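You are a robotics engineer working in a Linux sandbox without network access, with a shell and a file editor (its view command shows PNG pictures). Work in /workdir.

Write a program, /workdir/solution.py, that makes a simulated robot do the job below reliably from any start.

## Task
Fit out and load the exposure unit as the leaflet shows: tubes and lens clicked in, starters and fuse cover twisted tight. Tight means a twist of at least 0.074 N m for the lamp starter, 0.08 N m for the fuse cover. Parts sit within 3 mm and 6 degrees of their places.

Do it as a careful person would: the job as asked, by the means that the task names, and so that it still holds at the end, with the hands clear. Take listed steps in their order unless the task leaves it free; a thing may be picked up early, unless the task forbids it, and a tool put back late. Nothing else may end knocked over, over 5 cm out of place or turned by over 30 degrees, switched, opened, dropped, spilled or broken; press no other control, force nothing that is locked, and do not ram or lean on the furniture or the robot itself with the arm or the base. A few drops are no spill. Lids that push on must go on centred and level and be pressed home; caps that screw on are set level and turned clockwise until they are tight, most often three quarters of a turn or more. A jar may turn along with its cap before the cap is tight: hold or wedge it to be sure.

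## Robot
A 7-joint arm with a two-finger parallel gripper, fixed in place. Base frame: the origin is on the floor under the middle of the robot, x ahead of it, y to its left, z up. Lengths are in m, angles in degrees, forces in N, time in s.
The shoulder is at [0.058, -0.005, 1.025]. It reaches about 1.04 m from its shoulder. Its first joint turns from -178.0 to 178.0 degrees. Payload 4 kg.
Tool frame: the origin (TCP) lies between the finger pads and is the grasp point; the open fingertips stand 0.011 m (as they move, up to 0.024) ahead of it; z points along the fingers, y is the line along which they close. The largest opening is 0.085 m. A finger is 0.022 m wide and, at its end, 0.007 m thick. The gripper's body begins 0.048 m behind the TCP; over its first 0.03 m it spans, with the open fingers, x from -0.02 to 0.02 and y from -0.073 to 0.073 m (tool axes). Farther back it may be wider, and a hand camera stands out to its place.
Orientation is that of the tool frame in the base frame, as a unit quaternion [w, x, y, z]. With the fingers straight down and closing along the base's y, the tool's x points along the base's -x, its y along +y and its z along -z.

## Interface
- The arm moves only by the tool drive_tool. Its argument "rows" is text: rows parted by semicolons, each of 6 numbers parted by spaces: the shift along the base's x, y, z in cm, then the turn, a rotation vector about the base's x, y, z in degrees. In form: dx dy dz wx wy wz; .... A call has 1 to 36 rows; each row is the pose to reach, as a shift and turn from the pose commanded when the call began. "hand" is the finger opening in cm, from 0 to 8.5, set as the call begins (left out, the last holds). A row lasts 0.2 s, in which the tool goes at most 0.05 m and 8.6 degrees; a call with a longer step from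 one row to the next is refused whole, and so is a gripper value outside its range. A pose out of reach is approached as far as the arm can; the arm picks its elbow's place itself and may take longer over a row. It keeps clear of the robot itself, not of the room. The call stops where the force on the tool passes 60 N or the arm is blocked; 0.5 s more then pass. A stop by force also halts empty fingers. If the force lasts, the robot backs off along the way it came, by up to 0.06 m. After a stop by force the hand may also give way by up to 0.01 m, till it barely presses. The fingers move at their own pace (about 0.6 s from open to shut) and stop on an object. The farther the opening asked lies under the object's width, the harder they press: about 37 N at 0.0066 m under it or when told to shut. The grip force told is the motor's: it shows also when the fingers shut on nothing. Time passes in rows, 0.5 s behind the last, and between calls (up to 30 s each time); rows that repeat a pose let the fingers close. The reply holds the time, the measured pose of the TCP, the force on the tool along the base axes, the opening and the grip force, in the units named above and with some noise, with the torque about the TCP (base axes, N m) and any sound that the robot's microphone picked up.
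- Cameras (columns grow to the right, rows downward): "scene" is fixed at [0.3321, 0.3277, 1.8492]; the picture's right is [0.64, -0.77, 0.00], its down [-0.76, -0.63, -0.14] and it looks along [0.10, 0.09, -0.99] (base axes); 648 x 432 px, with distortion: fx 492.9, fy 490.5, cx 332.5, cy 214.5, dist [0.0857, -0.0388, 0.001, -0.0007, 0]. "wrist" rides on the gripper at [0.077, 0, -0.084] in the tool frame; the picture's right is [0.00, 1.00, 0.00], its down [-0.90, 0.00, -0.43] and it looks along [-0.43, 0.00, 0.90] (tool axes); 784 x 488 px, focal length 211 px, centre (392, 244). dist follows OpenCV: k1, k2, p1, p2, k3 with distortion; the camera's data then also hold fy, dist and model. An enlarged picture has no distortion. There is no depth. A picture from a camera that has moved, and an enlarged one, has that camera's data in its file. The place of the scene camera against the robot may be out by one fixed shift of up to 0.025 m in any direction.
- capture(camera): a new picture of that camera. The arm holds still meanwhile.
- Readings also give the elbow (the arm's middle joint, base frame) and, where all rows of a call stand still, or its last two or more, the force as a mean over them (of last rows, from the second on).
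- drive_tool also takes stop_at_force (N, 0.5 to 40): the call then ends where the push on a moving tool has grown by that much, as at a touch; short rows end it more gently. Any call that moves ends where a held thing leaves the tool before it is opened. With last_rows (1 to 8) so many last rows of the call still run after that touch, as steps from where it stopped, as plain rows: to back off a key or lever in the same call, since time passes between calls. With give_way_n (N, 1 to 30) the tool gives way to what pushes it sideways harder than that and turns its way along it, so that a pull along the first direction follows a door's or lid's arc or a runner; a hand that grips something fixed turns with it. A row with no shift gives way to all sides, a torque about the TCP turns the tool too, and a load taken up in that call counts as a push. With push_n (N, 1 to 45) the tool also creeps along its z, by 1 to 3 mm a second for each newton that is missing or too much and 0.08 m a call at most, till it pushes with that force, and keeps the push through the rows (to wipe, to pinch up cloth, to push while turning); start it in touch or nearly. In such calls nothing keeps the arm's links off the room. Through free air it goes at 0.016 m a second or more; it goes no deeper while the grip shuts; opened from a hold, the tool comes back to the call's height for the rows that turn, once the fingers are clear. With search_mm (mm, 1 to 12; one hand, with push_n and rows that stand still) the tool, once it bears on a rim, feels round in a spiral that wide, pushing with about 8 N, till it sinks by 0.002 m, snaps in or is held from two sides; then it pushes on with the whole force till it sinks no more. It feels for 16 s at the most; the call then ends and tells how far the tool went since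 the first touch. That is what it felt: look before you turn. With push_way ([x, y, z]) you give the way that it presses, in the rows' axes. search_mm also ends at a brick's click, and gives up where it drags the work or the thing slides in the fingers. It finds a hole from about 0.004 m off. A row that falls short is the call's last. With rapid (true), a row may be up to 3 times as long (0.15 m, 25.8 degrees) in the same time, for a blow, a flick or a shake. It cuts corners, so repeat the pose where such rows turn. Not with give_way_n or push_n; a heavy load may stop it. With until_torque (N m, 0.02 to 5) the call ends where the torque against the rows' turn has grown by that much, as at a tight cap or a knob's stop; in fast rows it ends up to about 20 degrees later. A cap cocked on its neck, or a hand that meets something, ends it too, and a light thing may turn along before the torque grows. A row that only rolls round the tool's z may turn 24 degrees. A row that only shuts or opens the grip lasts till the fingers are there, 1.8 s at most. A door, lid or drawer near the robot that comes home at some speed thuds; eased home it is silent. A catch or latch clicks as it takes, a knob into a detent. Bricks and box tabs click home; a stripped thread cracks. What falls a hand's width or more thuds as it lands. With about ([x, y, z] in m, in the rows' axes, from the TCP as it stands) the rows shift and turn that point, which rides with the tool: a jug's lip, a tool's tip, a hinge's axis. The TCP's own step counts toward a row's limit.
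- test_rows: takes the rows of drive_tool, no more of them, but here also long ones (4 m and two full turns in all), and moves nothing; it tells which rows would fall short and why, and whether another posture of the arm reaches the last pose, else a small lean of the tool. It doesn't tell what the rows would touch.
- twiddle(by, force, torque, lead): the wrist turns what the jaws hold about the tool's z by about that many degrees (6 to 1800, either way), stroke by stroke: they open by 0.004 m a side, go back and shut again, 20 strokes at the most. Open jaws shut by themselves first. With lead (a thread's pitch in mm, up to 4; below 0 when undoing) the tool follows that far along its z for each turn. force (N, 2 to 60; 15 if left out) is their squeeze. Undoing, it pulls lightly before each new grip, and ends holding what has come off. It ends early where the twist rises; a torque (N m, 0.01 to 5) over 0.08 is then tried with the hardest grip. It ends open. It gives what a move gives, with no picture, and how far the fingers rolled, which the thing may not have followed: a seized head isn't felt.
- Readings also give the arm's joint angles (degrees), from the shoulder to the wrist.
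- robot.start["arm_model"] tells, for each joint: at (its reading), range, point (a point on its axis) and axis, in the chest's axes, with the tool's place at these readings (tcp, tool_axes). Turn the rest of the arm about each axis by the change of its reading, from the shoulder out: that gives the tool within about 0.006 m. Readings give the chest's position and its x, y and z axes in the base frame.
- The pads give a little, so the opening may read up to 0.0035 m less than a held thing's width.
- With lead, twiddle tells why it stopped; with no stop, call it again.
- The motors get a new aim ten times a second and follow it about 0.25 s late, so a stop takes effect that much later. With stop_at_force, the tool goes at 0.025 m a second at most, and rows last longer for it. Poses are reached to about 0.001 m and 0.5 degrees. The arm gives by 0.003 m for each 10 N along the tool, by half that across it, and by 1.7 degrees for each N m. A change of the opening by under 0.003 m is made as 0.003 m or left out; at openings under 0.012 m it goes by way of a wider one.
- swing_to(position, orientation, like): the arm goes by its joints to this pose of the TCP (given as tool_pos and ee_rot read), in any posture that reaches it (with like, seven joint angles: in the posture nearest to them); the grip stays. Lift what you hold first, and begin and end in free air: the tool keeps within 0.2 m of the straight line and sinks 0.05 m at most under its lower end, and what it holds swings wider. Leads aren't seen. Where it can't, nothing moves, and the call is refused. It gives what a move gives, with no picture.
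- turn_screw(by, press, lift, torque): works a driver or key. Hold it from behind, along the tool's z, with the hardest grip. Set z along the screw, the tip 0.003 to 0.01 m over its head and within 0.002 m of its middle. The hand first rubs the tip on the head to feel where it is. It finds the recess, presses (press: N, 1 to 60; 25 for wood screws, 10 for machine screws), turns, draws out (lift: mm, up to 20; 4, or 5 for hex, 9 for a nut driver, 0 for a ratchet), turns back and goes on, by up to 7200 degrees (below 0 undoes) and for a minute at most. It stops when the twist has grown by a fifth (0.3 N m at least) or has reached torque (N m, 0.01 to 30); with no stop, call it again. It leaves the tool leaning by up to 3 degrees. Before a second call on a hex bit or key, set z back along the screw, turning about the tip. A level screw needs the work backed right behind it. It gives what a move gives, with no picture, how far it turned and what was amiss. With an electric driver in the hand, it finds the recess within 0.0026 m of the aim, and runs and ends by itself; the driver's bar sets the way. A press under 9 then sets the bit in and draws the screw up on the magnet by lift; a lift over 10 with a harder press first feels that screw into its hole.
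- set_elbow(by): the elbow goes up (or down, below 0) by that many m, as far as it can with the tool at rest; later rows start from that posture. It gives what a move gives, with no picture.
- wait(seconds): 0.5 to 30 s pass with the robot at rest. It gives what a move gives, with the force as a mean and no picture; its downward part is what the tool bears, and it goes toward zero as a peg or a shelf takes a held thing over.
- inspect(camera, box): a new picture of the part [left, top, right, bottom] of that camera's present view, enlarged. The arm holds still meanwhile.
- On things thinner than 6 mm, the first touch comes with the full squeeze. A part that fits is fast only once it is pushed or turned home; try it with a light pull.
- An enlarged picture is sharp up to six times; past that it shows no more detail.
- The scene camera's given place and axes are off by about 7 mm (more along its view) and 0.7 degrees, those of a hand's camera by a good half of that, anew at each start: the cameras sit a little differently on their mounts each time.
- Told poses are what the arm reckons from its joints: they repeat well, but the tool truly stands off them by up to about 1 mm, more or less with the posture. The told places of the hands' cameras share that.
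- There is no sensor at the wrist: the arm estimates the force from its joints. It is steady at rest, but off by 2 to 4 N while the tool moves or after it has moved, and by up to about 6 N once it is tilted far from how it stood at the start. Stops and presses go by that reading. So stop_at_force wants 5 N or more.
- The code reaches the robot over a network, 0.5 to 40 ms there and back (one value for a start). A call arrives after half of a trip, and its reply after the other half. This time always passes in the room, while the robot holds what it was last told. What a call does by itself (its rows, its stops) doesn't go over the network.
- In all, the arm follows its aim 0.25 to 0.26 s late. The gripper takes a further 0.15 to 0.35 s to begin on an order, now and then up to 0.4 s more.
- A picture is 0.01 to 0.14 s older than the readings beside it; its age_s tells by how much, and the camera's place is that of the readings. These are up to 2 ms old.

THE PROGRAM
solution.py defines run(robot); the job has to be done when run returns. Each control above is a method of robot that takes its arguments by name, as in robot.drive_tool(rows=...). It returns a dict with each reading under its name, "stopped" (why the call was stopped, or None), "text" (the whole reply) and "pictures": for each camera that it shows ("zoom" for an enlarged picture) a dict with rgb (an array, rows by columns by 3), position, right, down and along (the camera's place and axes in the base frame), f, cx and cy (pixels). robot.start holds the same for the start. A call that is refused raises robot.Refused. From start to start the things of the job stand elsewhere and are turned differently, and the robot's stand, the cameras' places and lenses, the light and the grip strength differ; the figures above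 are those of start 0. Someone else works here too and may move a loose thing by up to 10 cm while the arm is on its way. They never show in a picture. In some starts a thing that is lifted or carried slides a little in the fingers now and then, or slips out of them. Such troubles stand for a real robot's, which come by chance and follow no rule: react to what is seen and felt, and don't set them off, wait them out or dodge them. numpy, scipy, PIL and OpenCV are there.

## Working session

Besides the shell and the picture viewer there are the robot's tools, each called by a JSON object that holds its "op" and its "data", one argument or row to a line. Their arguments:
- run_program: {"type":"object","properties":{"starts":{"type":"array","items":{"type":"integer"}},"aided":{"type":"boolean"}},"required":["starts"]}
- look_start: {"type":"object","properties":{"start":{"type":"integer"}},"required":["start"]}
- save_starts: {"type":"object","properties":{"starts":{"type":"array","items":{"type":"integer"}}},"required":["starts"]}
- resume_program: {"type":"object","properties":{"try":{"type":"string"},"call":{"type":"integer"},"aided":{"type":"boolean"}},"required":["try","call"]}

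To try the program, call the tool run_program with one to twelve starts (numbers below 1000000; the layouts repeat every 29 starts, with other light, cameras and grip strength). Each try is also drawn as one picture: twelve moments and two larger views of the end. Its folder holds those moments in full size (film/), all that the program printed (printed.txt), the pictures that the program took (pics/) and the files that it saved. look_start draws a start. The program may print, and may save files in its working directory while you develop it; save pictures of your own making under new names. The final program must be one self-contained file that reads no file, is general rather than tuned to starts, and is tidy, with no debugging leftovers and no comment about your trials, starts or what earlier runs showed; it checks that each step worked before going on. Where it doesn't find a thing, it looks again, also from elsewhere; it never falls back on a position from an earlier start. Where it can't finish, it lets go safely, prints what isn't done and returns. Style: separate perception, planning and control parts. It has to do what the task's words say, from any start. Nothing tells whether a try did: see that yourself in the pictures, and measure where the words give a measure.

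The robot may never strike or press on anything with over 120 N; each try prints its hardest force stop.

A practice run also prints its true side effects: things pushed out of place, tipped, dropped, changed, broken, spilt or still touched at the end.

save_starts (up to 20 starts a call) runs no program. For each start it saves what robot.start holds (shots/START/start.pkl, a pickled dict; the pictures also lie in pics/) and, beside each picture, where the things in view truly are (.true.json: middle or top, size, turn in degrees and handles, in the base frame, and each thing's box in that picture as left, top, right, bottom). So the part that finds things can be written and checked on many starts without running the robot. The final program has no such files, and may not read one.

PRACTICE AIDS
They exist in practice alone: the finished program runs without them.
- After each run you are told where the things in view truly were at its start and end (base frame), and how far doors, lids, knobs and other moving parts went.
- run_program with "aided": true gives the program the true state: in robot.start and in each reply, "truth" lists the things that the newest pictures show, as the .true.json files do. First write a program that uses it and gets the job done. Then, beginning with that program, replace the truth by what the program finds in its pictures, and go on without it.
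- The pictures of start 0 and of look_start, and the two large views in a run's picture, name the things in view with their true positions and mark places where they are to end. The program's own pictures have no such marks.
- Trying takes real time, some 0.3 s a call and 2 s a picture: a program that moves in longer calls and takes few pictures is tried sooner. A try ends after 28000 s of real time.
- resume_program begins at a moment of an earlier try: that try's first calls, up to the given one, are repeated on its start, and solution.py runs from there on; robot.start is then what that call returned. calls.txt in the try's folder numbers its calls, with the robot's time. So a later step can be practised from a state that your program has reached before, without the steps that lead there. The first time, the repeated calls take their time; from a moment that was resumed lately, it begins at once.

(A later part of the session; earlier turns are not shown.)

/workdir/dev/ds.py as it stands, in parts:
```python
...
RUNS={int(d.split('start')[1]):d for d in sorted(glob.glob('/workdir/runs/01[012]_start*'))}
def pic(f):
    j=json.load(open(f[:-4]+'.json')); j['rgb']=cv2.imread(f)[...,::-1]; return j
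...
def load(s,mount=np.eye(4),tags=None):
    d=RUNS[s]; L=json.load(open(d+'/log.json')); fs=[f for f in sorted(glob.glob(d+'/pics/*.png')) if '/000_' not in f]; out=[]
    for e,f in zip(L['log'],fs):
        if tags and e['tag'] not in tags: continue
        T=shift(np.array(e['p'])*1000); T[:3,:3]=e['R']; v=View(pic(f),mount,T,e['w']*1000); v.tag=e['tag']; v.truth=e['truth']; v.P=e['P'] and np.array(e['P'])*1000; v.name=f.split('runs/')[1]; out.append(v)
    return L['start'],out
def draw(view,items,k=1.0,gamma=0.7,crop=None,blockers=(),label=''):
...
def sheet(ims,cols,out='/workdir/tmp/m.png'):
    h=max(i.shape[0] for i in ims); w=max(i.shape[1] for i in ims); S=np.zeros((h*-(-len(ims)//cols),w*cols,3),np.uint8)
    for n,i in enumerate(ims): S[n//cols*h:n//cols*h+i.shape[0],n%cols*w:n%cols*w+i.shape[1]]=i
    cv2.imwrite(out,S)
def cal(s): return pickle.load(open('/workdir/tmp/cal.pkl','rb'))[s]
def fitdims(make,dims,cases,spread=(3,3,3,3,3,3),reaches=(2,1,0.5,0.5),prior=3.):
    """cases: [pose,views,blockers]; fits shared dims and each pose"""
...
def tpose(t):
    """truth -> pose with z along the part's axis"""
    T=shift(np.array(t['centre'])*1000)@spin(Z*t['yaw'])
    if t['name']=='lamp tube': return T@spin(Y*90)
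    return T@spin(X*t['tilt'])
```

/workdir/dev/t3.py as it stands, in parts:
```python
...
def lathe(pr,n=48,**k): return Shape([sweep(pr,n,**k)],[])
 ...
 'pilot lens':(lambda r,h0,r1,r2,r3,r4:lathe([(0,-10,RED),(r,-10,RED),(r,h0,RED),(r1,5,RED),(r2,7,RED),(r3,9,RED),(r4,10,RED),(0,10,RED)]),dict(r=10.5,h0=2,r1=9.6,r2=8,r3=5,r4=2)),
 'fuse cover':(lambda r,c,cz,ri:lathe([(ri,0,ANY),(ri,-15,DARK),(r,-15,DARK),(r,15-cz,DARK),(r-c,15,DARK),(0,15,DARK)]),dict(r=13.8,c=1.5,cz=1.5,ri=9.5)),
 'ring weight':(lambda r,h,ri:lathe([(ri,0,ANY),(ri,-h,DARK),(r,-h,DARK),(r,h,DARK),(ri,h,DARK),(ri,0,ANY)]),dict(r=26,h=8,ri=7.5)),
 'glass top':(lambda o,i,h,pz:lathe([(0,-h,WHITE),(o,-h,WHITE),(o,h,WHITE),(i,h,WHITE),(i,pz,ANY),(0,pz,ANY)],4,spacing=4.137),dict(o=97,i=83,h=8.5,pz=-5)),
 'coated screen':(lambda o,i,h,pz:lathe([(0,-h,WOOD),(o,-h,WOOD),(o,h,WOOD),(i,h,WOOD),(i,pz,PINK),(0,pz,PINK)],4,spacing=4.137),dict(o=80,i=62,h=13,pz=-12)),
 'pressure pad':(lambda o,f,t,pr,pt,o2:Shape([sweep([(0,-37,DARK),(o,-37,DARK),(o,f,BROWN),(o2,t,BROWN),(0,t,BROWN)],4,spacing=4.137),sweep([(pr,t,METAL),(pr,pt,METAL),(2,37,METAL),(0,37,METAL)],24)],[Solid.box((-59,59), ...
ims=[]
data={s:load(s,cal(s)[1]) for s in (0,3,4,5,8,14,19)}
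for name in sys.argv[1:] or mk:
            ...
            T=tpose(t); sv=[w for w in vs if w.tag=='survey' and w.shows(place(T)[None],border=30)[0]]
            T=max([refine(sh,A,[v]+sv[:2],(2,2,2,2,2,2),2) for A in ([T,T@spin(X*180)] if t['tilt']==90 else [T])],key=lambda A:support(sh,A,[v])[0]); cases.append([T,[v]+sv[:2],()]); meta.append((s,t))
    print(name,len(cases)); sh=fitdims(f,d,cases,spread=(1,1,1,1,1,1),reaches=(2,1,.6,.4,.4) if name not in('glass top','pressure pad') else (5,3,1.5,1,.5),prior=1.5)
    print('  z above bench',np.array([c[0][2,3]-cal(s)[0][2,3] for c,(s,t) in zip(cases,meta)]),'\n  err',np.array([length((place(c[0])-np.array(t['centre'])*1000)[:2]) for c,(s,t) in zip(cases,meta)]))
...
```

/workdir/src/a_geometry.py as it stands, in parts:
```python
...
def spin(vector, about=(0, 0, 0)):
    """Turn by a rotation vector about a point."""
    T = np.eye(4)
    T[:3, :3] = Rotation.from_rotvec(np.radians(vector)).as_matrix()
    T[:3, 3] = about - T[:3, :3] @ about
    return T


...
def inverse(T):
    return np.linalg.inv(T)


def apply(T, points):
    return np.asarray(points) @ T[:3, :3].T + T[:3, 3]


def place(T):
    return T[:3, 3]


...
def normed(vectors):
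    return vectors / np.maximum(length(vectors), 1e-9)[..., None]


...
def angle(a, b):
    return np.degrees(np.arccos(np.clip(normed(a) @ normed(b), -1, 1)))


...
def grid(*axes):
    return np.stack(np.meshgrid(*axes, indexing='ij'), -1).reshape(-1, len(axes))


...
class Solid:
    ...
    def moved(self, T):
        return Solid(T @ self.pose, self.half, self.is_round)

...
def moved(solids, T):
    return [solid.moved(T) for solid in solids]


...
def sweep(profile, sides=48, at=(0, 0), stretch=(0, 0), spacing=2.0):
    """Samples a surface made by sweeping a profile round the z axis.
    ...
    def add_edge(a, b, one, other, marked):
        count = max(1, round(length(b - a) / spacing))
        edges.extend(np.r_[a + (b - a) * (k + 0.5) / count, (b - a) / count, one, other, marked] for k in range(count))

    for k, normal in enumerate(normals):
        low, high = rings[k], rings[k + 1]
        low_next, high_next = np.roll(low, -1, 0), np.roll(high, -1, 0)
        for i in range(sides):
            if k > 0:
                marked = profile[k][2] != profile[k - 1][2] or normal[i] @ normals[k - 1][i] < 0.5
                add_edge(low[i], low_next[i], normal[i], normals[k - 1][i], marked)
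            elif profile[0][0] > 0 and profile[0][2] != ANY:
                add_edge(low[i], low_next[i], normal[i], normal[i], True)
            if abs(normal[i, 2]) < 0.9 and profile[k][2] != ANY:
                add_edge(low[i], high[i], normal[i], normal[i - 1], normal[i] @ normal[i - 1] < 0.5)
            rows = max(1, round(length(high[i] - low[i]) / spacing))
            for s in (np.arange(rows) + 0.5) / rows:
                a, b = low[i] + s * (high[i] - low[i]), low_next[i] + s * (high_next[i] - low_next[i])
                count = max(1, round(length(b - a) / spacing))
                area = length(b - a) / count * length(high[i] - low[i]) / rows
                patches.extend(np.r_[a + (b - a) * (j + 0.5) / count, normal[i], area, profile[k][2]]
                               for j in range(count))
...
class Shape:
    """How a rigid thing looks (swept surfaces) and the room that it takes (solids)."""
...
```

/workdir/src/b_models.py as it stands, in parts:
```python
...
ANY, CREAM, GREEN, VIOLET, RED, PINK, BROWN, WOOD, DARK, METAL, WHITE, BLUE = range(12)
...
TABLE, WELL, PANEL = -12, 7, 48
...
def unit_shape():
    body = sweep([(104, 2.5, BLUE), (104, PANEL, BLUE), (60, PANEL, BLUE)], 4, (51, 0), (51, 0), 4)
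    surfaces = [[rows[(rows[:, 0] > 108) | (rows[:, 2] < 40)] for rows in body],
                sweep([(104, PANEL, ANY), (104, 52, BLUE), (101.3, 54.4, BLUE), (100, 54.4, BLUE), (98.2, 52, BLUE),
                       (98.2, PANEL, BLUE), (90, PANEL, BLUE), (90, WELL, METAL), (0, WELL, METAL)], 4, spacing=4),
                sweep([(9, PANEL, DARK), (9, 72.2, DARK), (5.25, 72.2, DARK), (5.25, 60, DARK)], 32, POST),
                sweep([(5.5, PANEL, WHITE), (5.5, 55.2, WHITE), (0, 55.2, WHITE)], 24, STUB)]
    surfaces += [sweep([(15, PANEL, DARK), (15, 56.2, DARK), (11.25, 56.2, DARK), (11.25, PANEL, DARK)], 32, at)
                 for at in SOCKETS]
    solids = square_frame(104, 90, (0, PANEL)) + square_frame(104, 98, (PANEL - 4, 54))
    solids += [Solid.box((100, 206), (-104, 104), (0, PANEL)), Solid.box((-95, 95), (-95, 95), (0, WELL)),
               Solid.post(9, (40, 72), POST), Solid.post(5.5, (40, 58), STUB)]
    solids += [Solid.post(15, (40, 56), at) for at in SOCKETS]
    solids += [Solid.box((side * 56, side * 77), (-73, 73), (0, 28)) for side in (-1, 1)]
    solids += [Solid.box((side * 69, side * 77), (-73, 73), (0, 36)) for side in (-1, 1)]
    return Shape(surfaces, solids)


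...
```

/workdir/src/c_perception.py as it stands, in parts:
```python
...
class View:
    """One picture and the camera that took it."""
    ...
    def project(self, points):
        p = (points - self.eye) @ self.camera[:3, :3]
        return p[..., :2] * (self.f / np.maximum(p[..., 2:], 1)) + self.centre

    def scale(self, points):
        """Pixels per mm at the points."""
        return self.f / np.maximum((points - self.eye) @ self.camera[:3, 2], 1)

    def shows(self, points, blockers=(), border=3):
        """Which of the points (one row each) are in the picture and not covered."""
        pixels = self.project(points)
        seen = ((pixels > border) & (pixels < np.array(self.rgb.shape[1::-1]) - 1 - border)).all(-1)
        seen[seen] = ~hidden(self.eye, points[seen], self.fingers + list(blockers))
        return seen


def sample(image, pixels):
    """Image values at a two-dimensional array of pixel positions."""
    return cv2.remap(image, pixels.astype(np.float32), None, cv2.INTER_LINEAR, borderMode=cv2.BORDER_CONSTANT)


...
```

View /workdir/tmp/m.png

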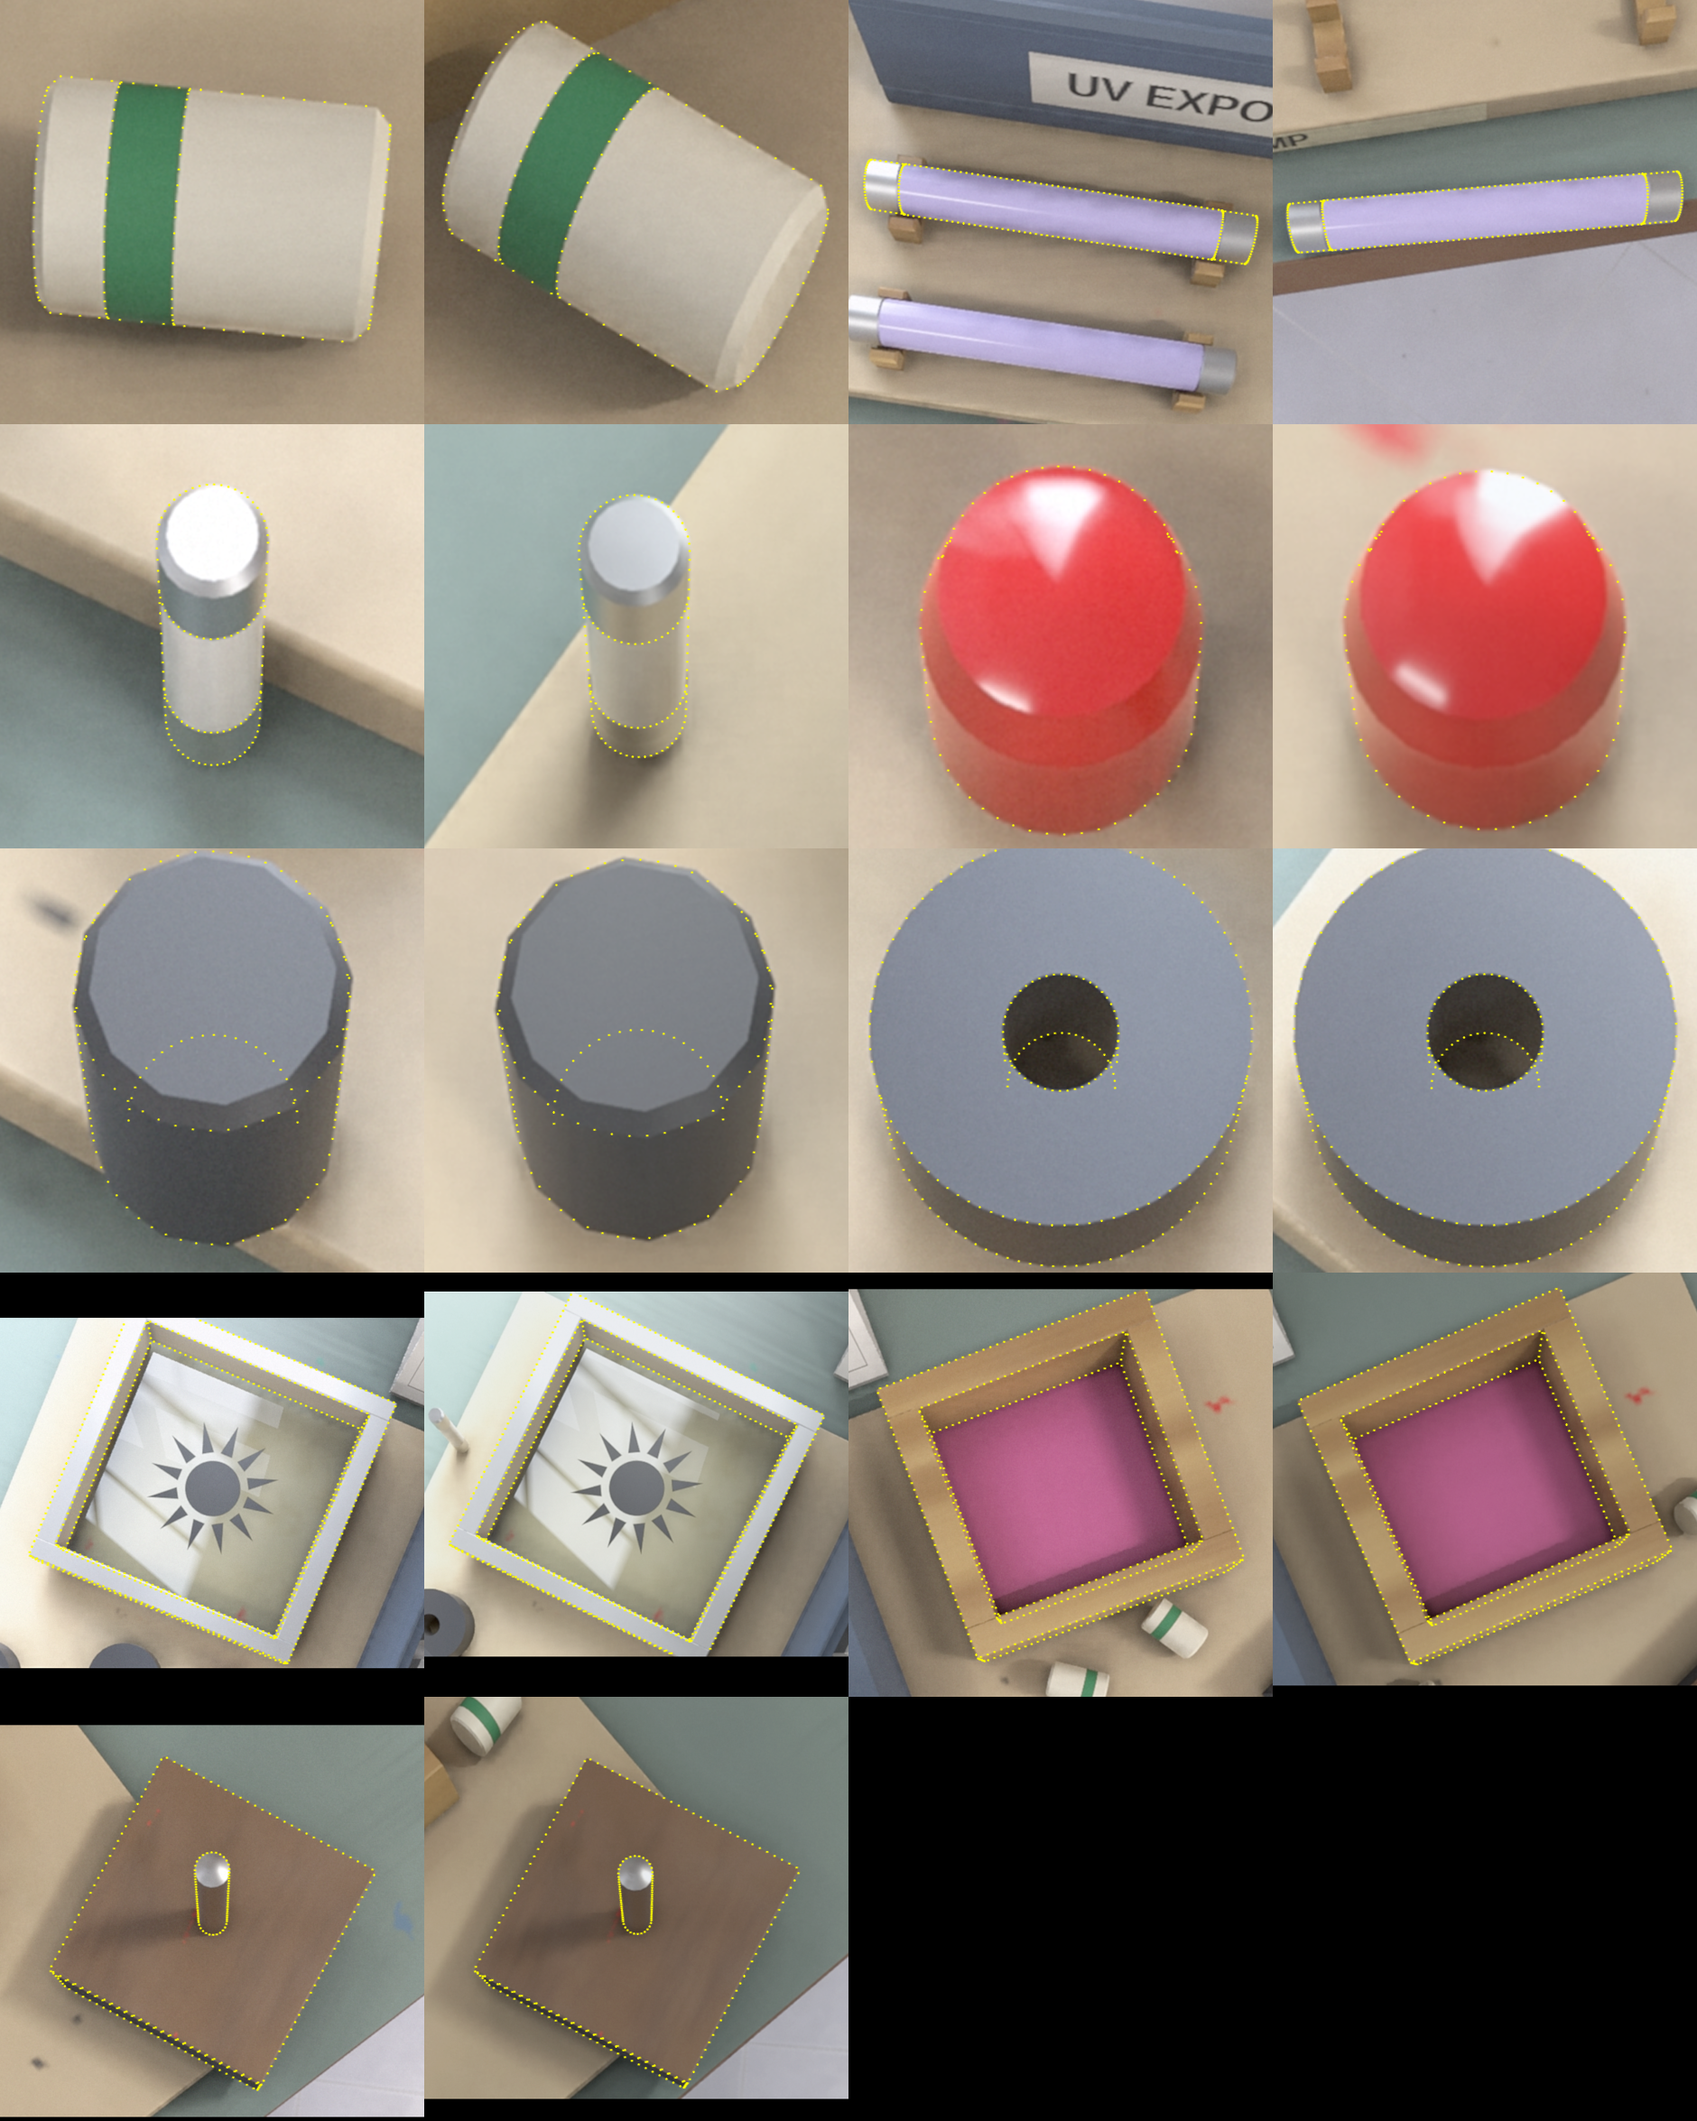

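```bash
cd /workdir && export OMP_NUM_THREADS=1 OPENBLAS_NUM_THREADS=1 && python - <<'E'
p='src/a_geometry.py'; s=open(p).read()
s=s.replace('''            elif profile[0][0] > 0 and profile[0][2] != ANY:
                add_edge(low[i], low_next[i], normal[i], normal[i], True)
''','''            for index, ring, ring_next in ((0, low, low_next), (-1, high, high_next)):
                if k == index % len(normals) and profile[index][0] > 0 and profile[index][2] != ANY:
                    add_edge(ring[i], ring_next[i], normal[i], normal[i], True)
''')
open(p,'w').write(s)
p='src/b_models.py'; s=open(p).read()
s=s.replace("(60, PANEL, BLUE)]","(60, PANEL, ANY)]").replace(", (5.25, 60, DARK)]","]").replace(", (11.25, PANEL, DARK)]","]")
open(p,'w').write(s)
p='dev/t3.py'; s=open(p).read()
s=s.replace("""lathe([(ri,0,ANY),(ri,-15,DARK),(r,-15,DARK),(r,15-cz,DARK),(r-c,15,DARK),(0,15,DARK)]),dict(r=13.8,c=1.5,cz=1.5,ri=9.5)""","""lathe([(ri,-15,DARK),(r,-15,DARK),(r,15-cz,ANY),(r-c,15,DARK),(0,15,DARK)],12,spacing=1.37),dict(r=14,c=1.5,cz=1.5,ri=9.5)""")
s=s.replace("[(ri,0,ANY),(ri,-h,DARK),(r,-h,DARK),(r,h,DARK),(ri,h,DARK),(ri,0,ANY)]","[(ri,-h,DARK),(r,-h,DARK),(r,h,DARK),(ri,h,DARK)]")
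s=s.replace("dict(o=59,f=-17,t=-11,pr=6,pt=33,o2=59)","dict(o=58.6,f=-16,t=-9.6,pr=7,pt=34,o2=59)")
s=s.replace("([T,T@spin(X*180)] if t['tilt']==90 else [T])","[B@spin(Z*a) for B in ([T,T@spin(X*180)] if t['tilt']==90 else [T]) for a in ((0,10,20) if name=='fuse cover' else (0,))]")
s=s.replace("'\\n  err'","'truth',[round(t['centre'][2]*1000-752) for s,t in meta],'\\n  err'").replace("(0,3,4,5,8,14,19)","(0,2,3,4,5,8,11,14,19)")
open(p,'w').write(s)
E
cd dev; python t3.py 'fuse cover' 'pressure pad' 'cartridge fuse' 'pilot lens' 'ring weight'; cat > t4.py <<'E'
from ds import *
def rect(v,B,u0,u1,v0,v1,z,k):
    g=grid(np.arange(v1,v0,-1/k),np.arange(u0,u1,1/k))[:,::-1]; P=apply(B,np.c_[g,np.full(len(g),z)]).reshape(int(round((v1-v0)*k)),-1,3)
    return sample(v.rgb,v.project(P))[...,::-1].clip(0,255).astype(np.uint8).copy()
ims=[]
for s in (0,4,11,17,21,14):
    B,M=cal(s); tr,vs=load(s,M,tags=['look']); v=vs[0]
    im=rect(v,B,-600,750,-330,400,0,0.7)
    for u in (-398,499): cv2.line(im,(int((u+600)*.7),0),(int((u+600)*.7),999),(0,255,255))
    for w in (-260,-210,119): cv2.line(im,(0,int((400-w)*.7)),(999,int((400-w)*.7)),(0,255,255))
    ims.append(im)
sheet(ims,2,'/workdir/tmp/m2.png')
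E
python t4.py
```

```text
fuse cover 6
{'r': 13.83, 'c': 1.76, 'cz': 2.0, 'ri': 9.74} support [0.89 0.93 0.96 0.89 0.9  0.92]
  z above bench [14.92 14.45 15.06 15.04  2.19 14.34] truth [15, 15, 15, 15, 2, 15] 
  err [0.69 0.91 0.95 0.47 0.53 0.39]
pressure pad 8
{'o': 58.57, 'f': -17.71, 't': -11.25, 'pr': 6.95, 'pt': 32.9, 'o2': 59.03} support [0.84 0.88 0.87 0.87 0.89 0.81 0.95 0.81]
  z above bench [39.13 39.49 39.29 39.29 39.72 38.94 39.56 38.43] truth [37, 37, 37, 37, 37, 37, 37, 37] 
  err [0.48 0.96 0.4  1.18 0.33 0.97 0.36 0.87]
cartridge fuse 8
{'r': 5.09, 'h': 18.72, 'c': 0.39, 'b': 10.22} support [0.83 0.85 0.77 0.87 0.88 0.73 0.86 0.84]
  z above bench [ 9.27 21.73 22.31 21.5   7.5  21.63 21.77 -5.44] truth [7, 19, 19, 19, 7, 19, 19, -7] 
  err [1.49 1.14 1.82 1.68 0.39 1.59 1.53 0.46]
pilot lens 6
{'r': 10.47, 'h0': 1.4, 'r1': 9.36, 'r2': 8.83, 'r3': 5.14, 'r4': 1.24} support [0.89 0.92 0.88 0.97 0.9  0.93]
  z above bench [ 9.46 10.27  9.19  0.38 10.11 11.56] truth [10, 10, 10, -2, 10, 10] 
  err [1.28 0.67 0.85 1.29 0.46 0.34]
ring weight 12
{'r': 25.95, 'h': 7.98, 'ri': 7.84} support [0.96 0.97 0.97 0.98 0.98 0.98 0.97 0.96 0.94 0.9  0.99 0.99]
  z above bench [8.24 8.31 8.4  7.95 8.73 8.33 8.52 8.18 7.63 7.67 8.38 8.59] truth [8, 8, 8, 8, 8, 8, 8, 8, 8, 8, 8, 8] 
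  err [0.36 0.5  1.19 0.71 0.93 0.93 0.39 0.38 1.11 0.55 1.04 0.99]
```

View /workdir/tmp/m2.png

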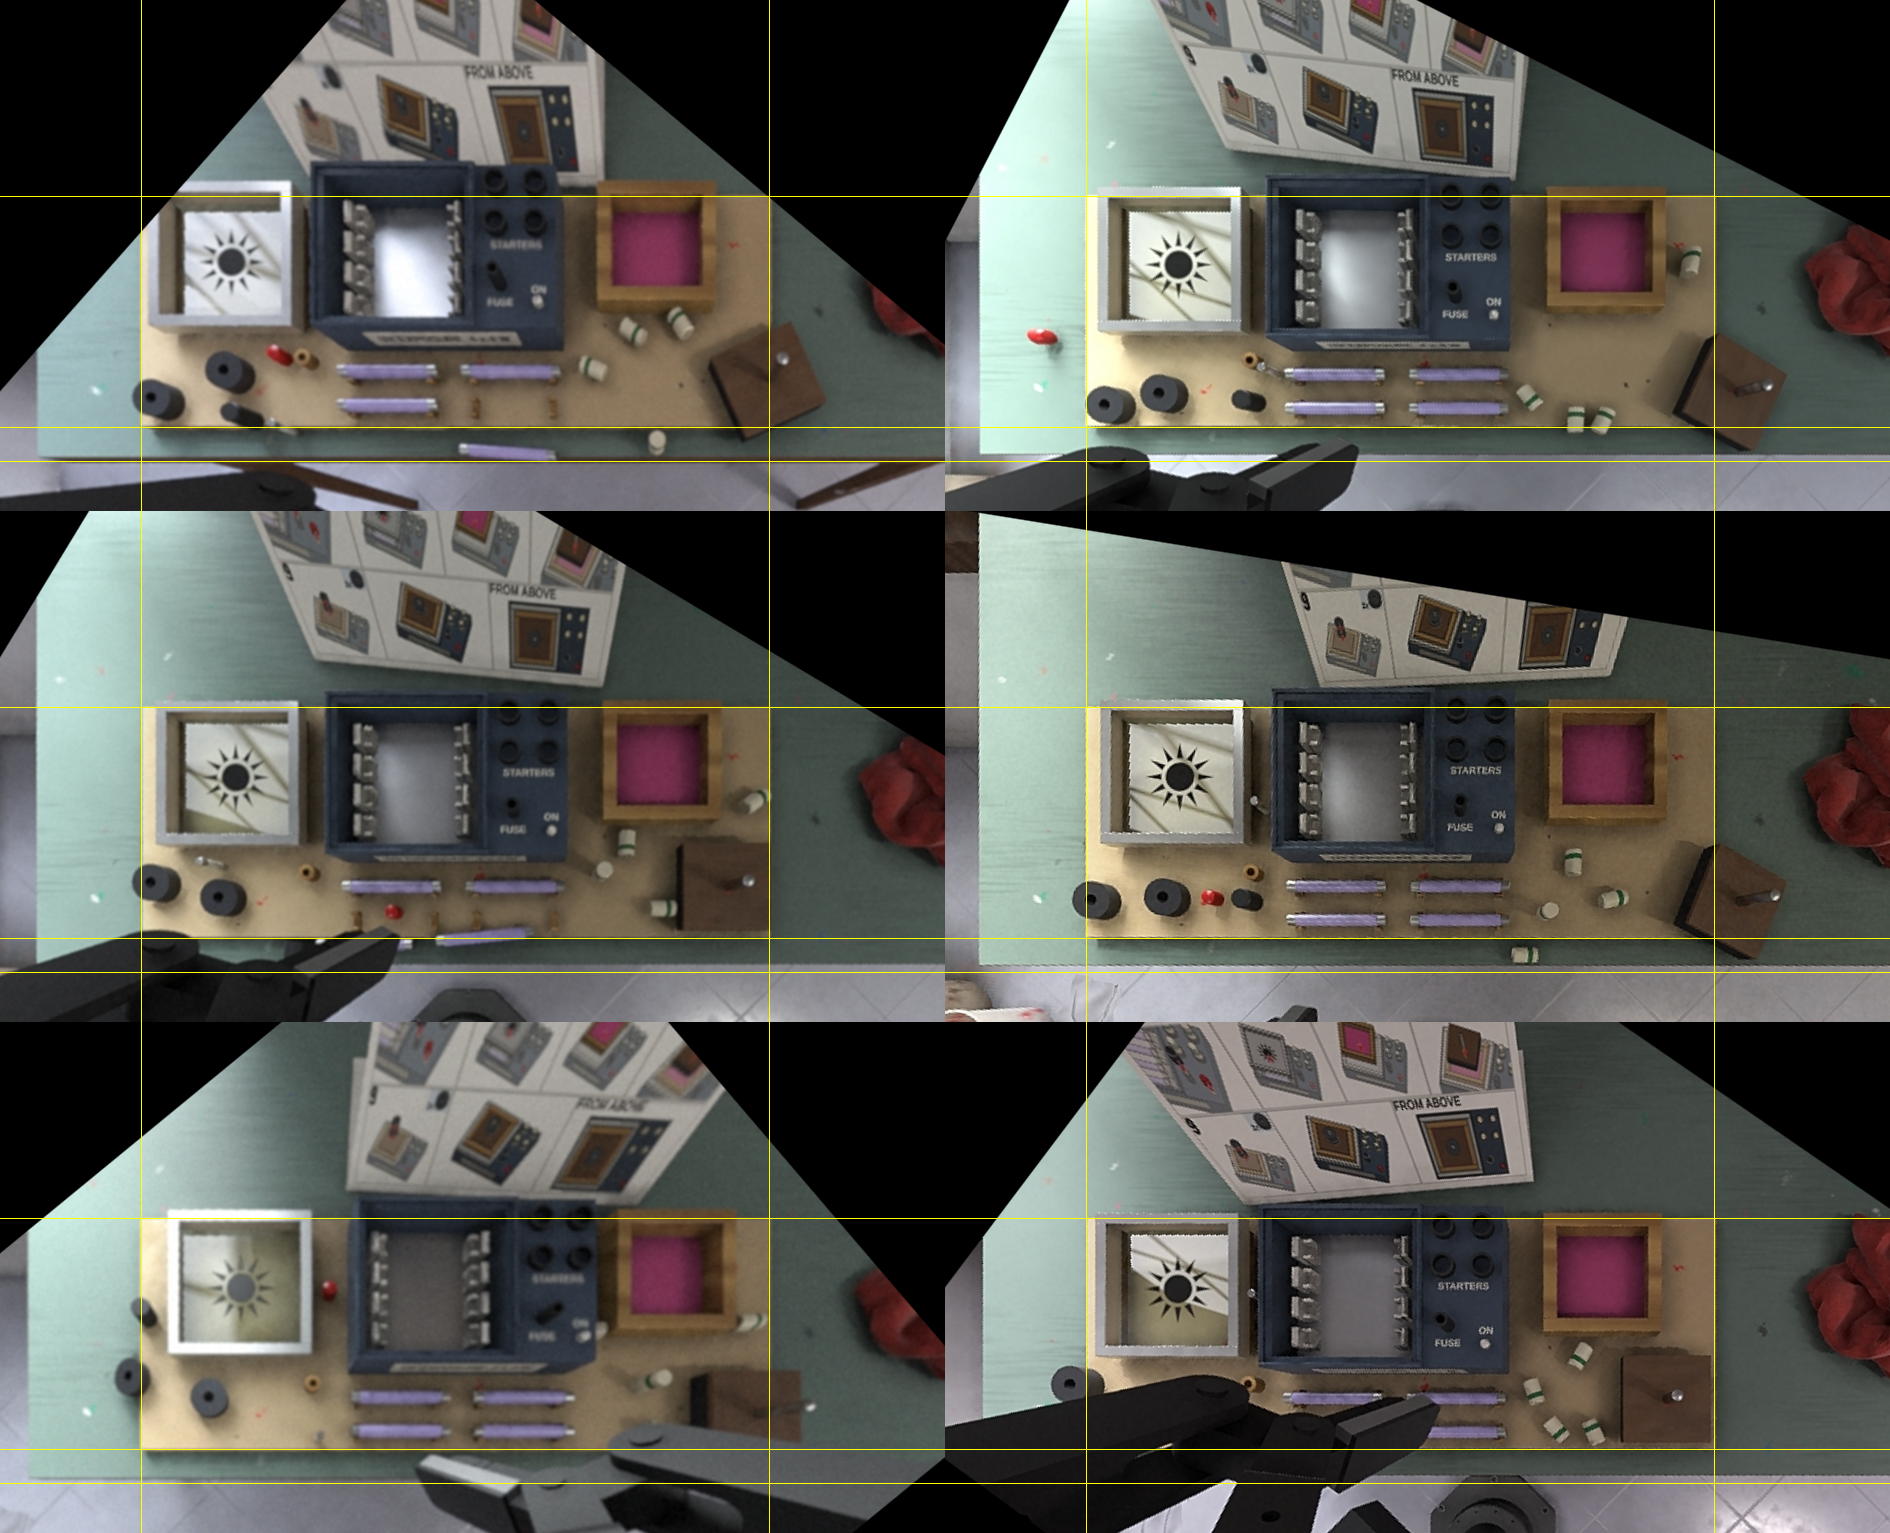

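```bash
cd /workdir/dev; export OMP_NUM_THREADS=1 OPENBLAS_NUM_THREADS=1; cat > t5.py <<'E'
from ds import *
def lathe(pr,n=48,**k): return Shape([sweep(pr,n,**k)],[])
ims=[]
D={s:load(s,cal(s)[1]) for s in (0,4,11,19,3,8)}
def views_of(s,P,n=2):
    l=[v for v in D[s][1] if v.shows(P[None],moved(UNIT.solids,cal(s)[0]),border=25)[0]]; return sorted(l,key=lambda v:-v.scale(P))[:n]
fuse=lathe([(0,-19,METAL),(3.9,-19,ANY),(5.1,-17.8,METAL),(5.1,-10.2,WHITE),(5.1,10.2,METAL),(5.1,17.8,ANY),(3.9,19,METAL),(0,19,METAL)])
lens=lathe([(0,-10,RED),(10.5,-10,RED),(10.5,2,RED),(9.3,5,RED),(8,7,RED),(5,9,RED),(0,10,RED)])
for s,n,sh in ((19,'cartridge fuse',fuse),(3,'cartridge fuse',fuse),(4,'pilot lens',lens),(3,'pilot lens',lens)):
    t=[t for t in D[s][0] if t['name']==n][0]; T=tpose(t); v=views_of(s,place(T))[0]
    ims.append(draw(v,[(sh,T)],470,0.8,(place(T),22 if sh is fuse else 15)))
hold=lambda x,y,r,ri,h: lathe([(r,0,WOOD),(r,h,WOOD),(ri,h,WOOD)],32,at=(x,y))
cases=[[cal(s)[0],views_of(s,apply(cal(s)[0],(-152,-125,10)),5),()] for s in D]
H=fitdims(hold,dict(x=-152,y=-125,r=11,ri=5.5,h=14.1),cases,spread=(.1,.1,.1,.01,.01,.01),reaches=(4,2,1,.5))
ims.append(draw(cases[3][1][0],[(H,cases[3][0])],470,0.8,(apply(cases[3][0],(-152,-125,7)),22)))
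def cr(x0,x1,w,y,ya,yb,h):
    return Shape([sweep([(w,0,WOOD),(w,h,WOOD),(0,h,WOOD)],4,(x,y+s*(ya+yb)/2),(0,(yb-ya)/2-w),1.13) for x in(x0,x1) for s in(-1,1)],[])
C=cr(81,191,4,-187,8,14,11)
for s,x in((0,81),(0,191),(11,81)):
    P=apply(cal(s)[0],(x,-187,5)); ims.append(draw(views_of(s,P)[0],[(C,cal(s)[0])],470,0.8,(P,25)))
sheet(ims,4)
bd=lambda x0,x1,y0,y1: lathe([(100,-12,WOOD),(100,0,WOOD),(0,0,WOOD)],4,at=((x0+x1)/2,(y0+y1)/2),stretch=((x1-x0)/2-100,(y1-y0)/2-100),spacing=7.13)
cases=[[cal(s)[0],[v for v in D[s][1] if v.tag=='survey'],moved(UNIT.solids,cal(s)[0])] for s in D]
fitdims(bd,dict(x0=-398,x1=499,y0=-210,y1=119),cases,spread=(.1,.1,.1,.01,.01,.01),reaches=(4,2,1,.5))
# leaflet: triangulate SIFT
sift=cv2.SIFT_create()
for s in D:
    B=cal(s)[0]; vs=[v for v in D[s][1] if v.tag in('unit','look')]; vs.append(View(pic(RUNS[s]+'/pics/000_wrist.png'),cal(s)[1])); F=[sift.detectAndCompute(v.rgb.astype(np.uint8),None) for v in vs]; P=[]
    for i in range(len(vs)):
        for j in range(i):
            for a,b in cv2.BFMatcher().knnMatch(F[i][1],F[j][1],k=2):
                if a.distance<0.7*b.distance:
                    d=[normed(v.camera[:3,:3]@np.r_[(np.array(k.pt)-v.centre)/v.f,1]) for v,k in((vs[i],F[i][0][a.queryIdx]),(vs[j],F[j][0][a.trainIdx]))]
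                    t,res,_,_=np.linalg.lstsq(np.c_[d[0],-d[1]],vs[j].eye-vs[i].eye,rcond=None)
                    if len(res) and res[0]<2 and angle(*d)>8: P.append(apply(inverse(B),vs[i].eye+d[0]*t[0]))
    P=np.array(P); P=P[(P[:,1]>120)&(P[:,1]<500)&(P[:,2]>-5)&(P[:,2]<300)&(abs(P[:,0]-50)<300)]
    if len(P)>5:
        A=np.c_[np.ones(len(P)),P[:,0]-50,P[:,2]]; w=np.ones(len(P))
        for _ in range(20): c=np.linalg.lstsq(A*w[:,None],P[:,1]*w,rcond=None)[0]; w=1/np.sqrt(1+((A@c-P[:,1])/2)**2)
        print(s,len(P),'y =',c,'zmax',P[:,2].max().round())
E
python t5.py
```

```text
{'x': -153.39, 'y': -120.49, 'r': 10.92, 'ri': 6.42, 'h': 0.77} support [0.47 0.54 0.5  0.5  0.51 0.63]
{'x0': -398.47, 'x1': 501.38, 'y0': -210.11, 'y1': 120.43} support [0.88 0.83 0.66 0.83 0.74 0.89]
0 25 y = [144.47   0.01   0.68] zmax 113.0
4 34 y = [171.38  -0.11   0.54] zmax 104.0
11 66 y = [176.69  -0.09   0.63] zmax 144.0
19 39 y = [182.     0.03   0.59] zmax 51.0
3 44 y = [167.93  -0.01   0.61] zmax 114.0
8 6 y = [190.55   0.08   0.68] zmax 53.0
```

View /workdir/tmp/m.png

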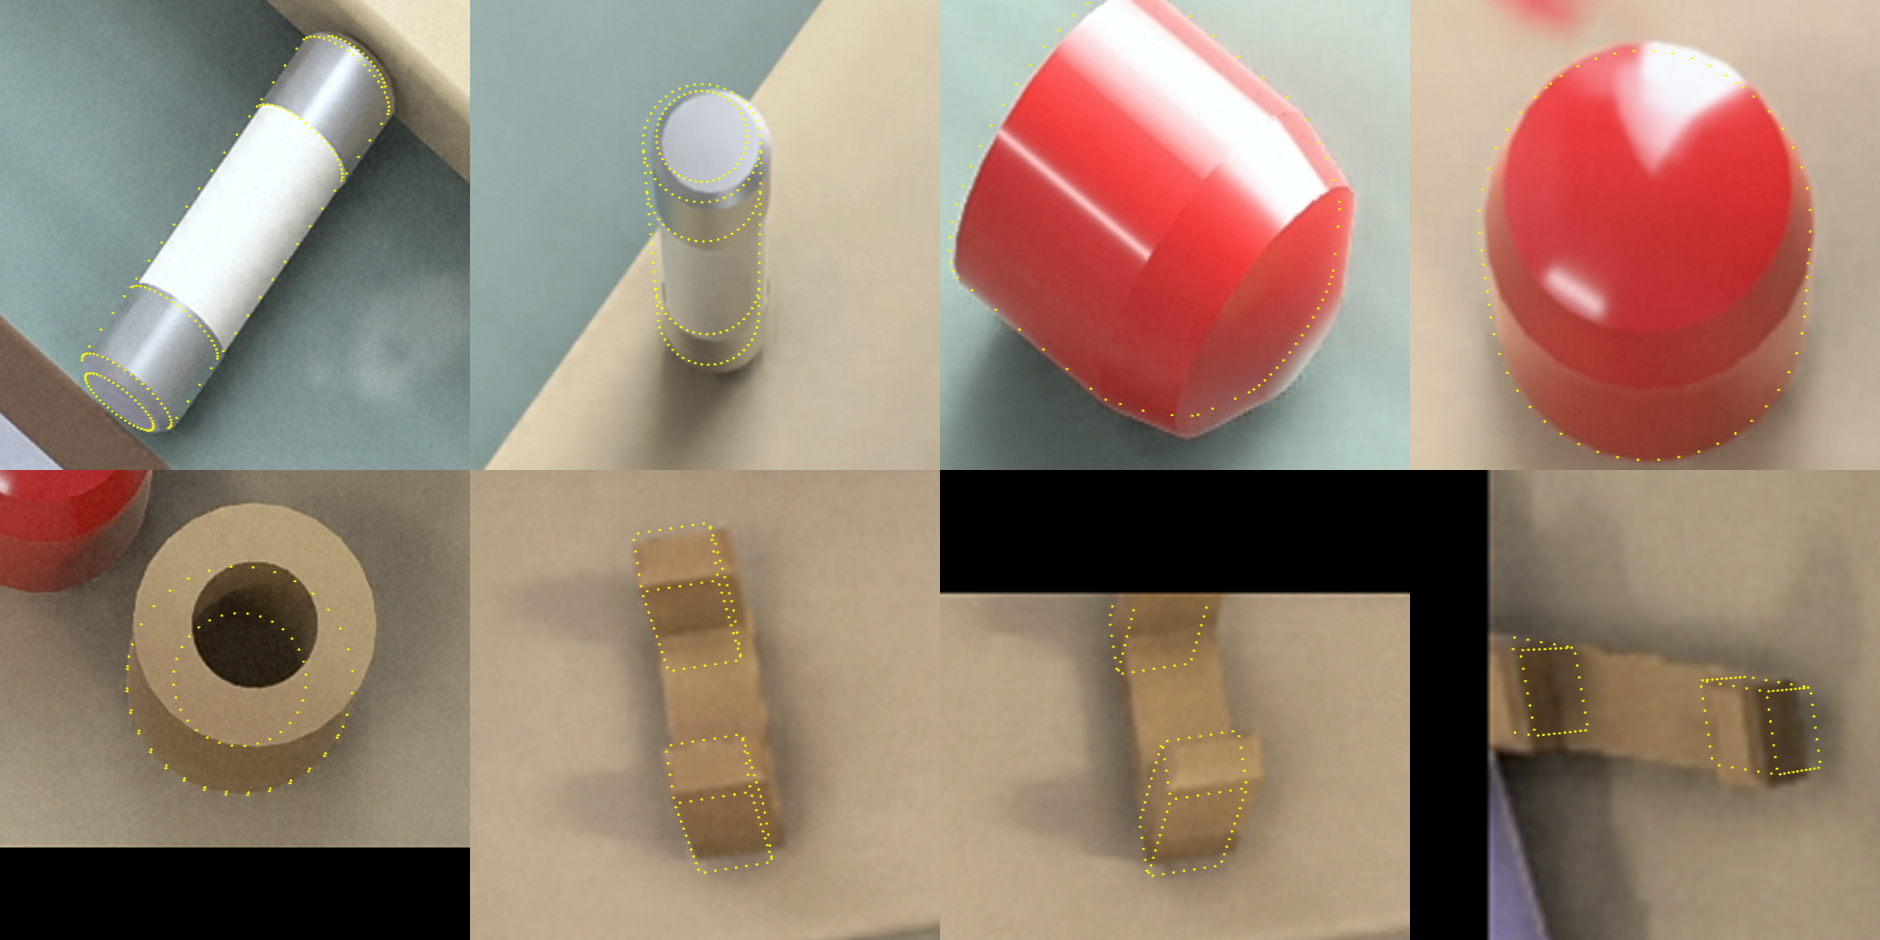

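```bash
cd /workdir/dev; export OMP_NUM_THREADS=1 OPENBLAS_NUM_THREADS=1; python - <<'E'
s=open('t3.py').read()
import re
s=re.sub(r" 'pilot lens':.*\n"," 'pilot lens':(lambda r,h0,r1,h1:lathe([(6,-10,RED),(r,-10,RED),(r,h0,ANY),(r1,h1,RED),(0,10,RED)]),dict(r=10.5,h0=2,r1=9,h1=8)),\n",s)
s=re.sub(r" 'cartridge fuse':.*\n"," 'cartridge fuse':(lambda r,h,c,cz,b:lathe([(0,-h,WHITE),(r-c,-h,METAL),(r,-h+cz,METAL),(r,-b,WHITE),(r,b,METAL),(r,h-cz,METAL),(r-c,h,WHITE),(0,h,WHITE)]),dict(r=5,h=19,c=1,cz=1,b=10)),\n",s)
s=s.replace("(0,2,3,4,5,8,11,14,19)","(0,1,2,3,4,5,6,7,8,11,14,19)").replace("(2,2,2,2,2,2),2)","(1,1,1,1,1,1),1)").replace("reaches=(2,1,.6,.4,.4)","reaches=(.8,.6,.4,.4)")
open('t3.py','w').write(s)
s=open('t5.py').read()
s=s.replace("dict(x=-152,y=-125,r=11,ri=5.5,h=14.1)","dict(x=-153.3,y=-120.5,r=11,ri=5.6,h=18.1)").replace("reaches=(4,2,1,.5))\nims","reaches=(2,1,.5))\nims").split('# leaflet')[0]
open('t5.py','w').write(s)
E
python t5.py;  python t3.py 'cartridge fuse' 'pilot lens'
```

```text
{'x': -153.43, 'y': -120.36, 'r': 11.03, 'ri': 5.68, 'h': 14.09} support [0.75 0.94 0.67 0.89 0.87 0.83]
{'x0': -398.47, 'x1': 501.38, 'y0': -210.11, 'y1': 120.43} support [0.88 0.83 0.66 0.83 0.74 0.89]
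cartridge fuse 10
{'r': 5.16, 'h': 19.18, 'c': 0.92, 'cz': 1.01, 'b': 10.09} support [0.89 0.86 0.83 0.81 0.9  0.85 0.74 0.81 0.88 0.78]
  z above bench [ 6.89 18.58 19.96 19.69 19.06  7.1  19.25 18.66 19.18 -6.97] truth [7, 19, 19, 19, 19, 7, 19, 19, 19, -7] 
  err [0.69 0.59 0.28 0.91 0.68 0.64 1.04 1.06 0.39 0.6 ]
pilot lens 9
{'r': 10.48, 'h0': 2.06, 'r1': 9.01, 'h1': 7.09} support [0.88 0.89 0.93 0.91 0.82 0.9  0.86 0.93 0.93]
  z above bench [ 9.11  9.51  9.67  8.64 -1.04  9.39 10.18  9.41  9.88] truth [10, 10, 10, 10, -2, 10, 10, 10, 10] 
  err [1.3  1.16 0.66 0.91 0.68 0.64 1.3  2.15 0.35]
```

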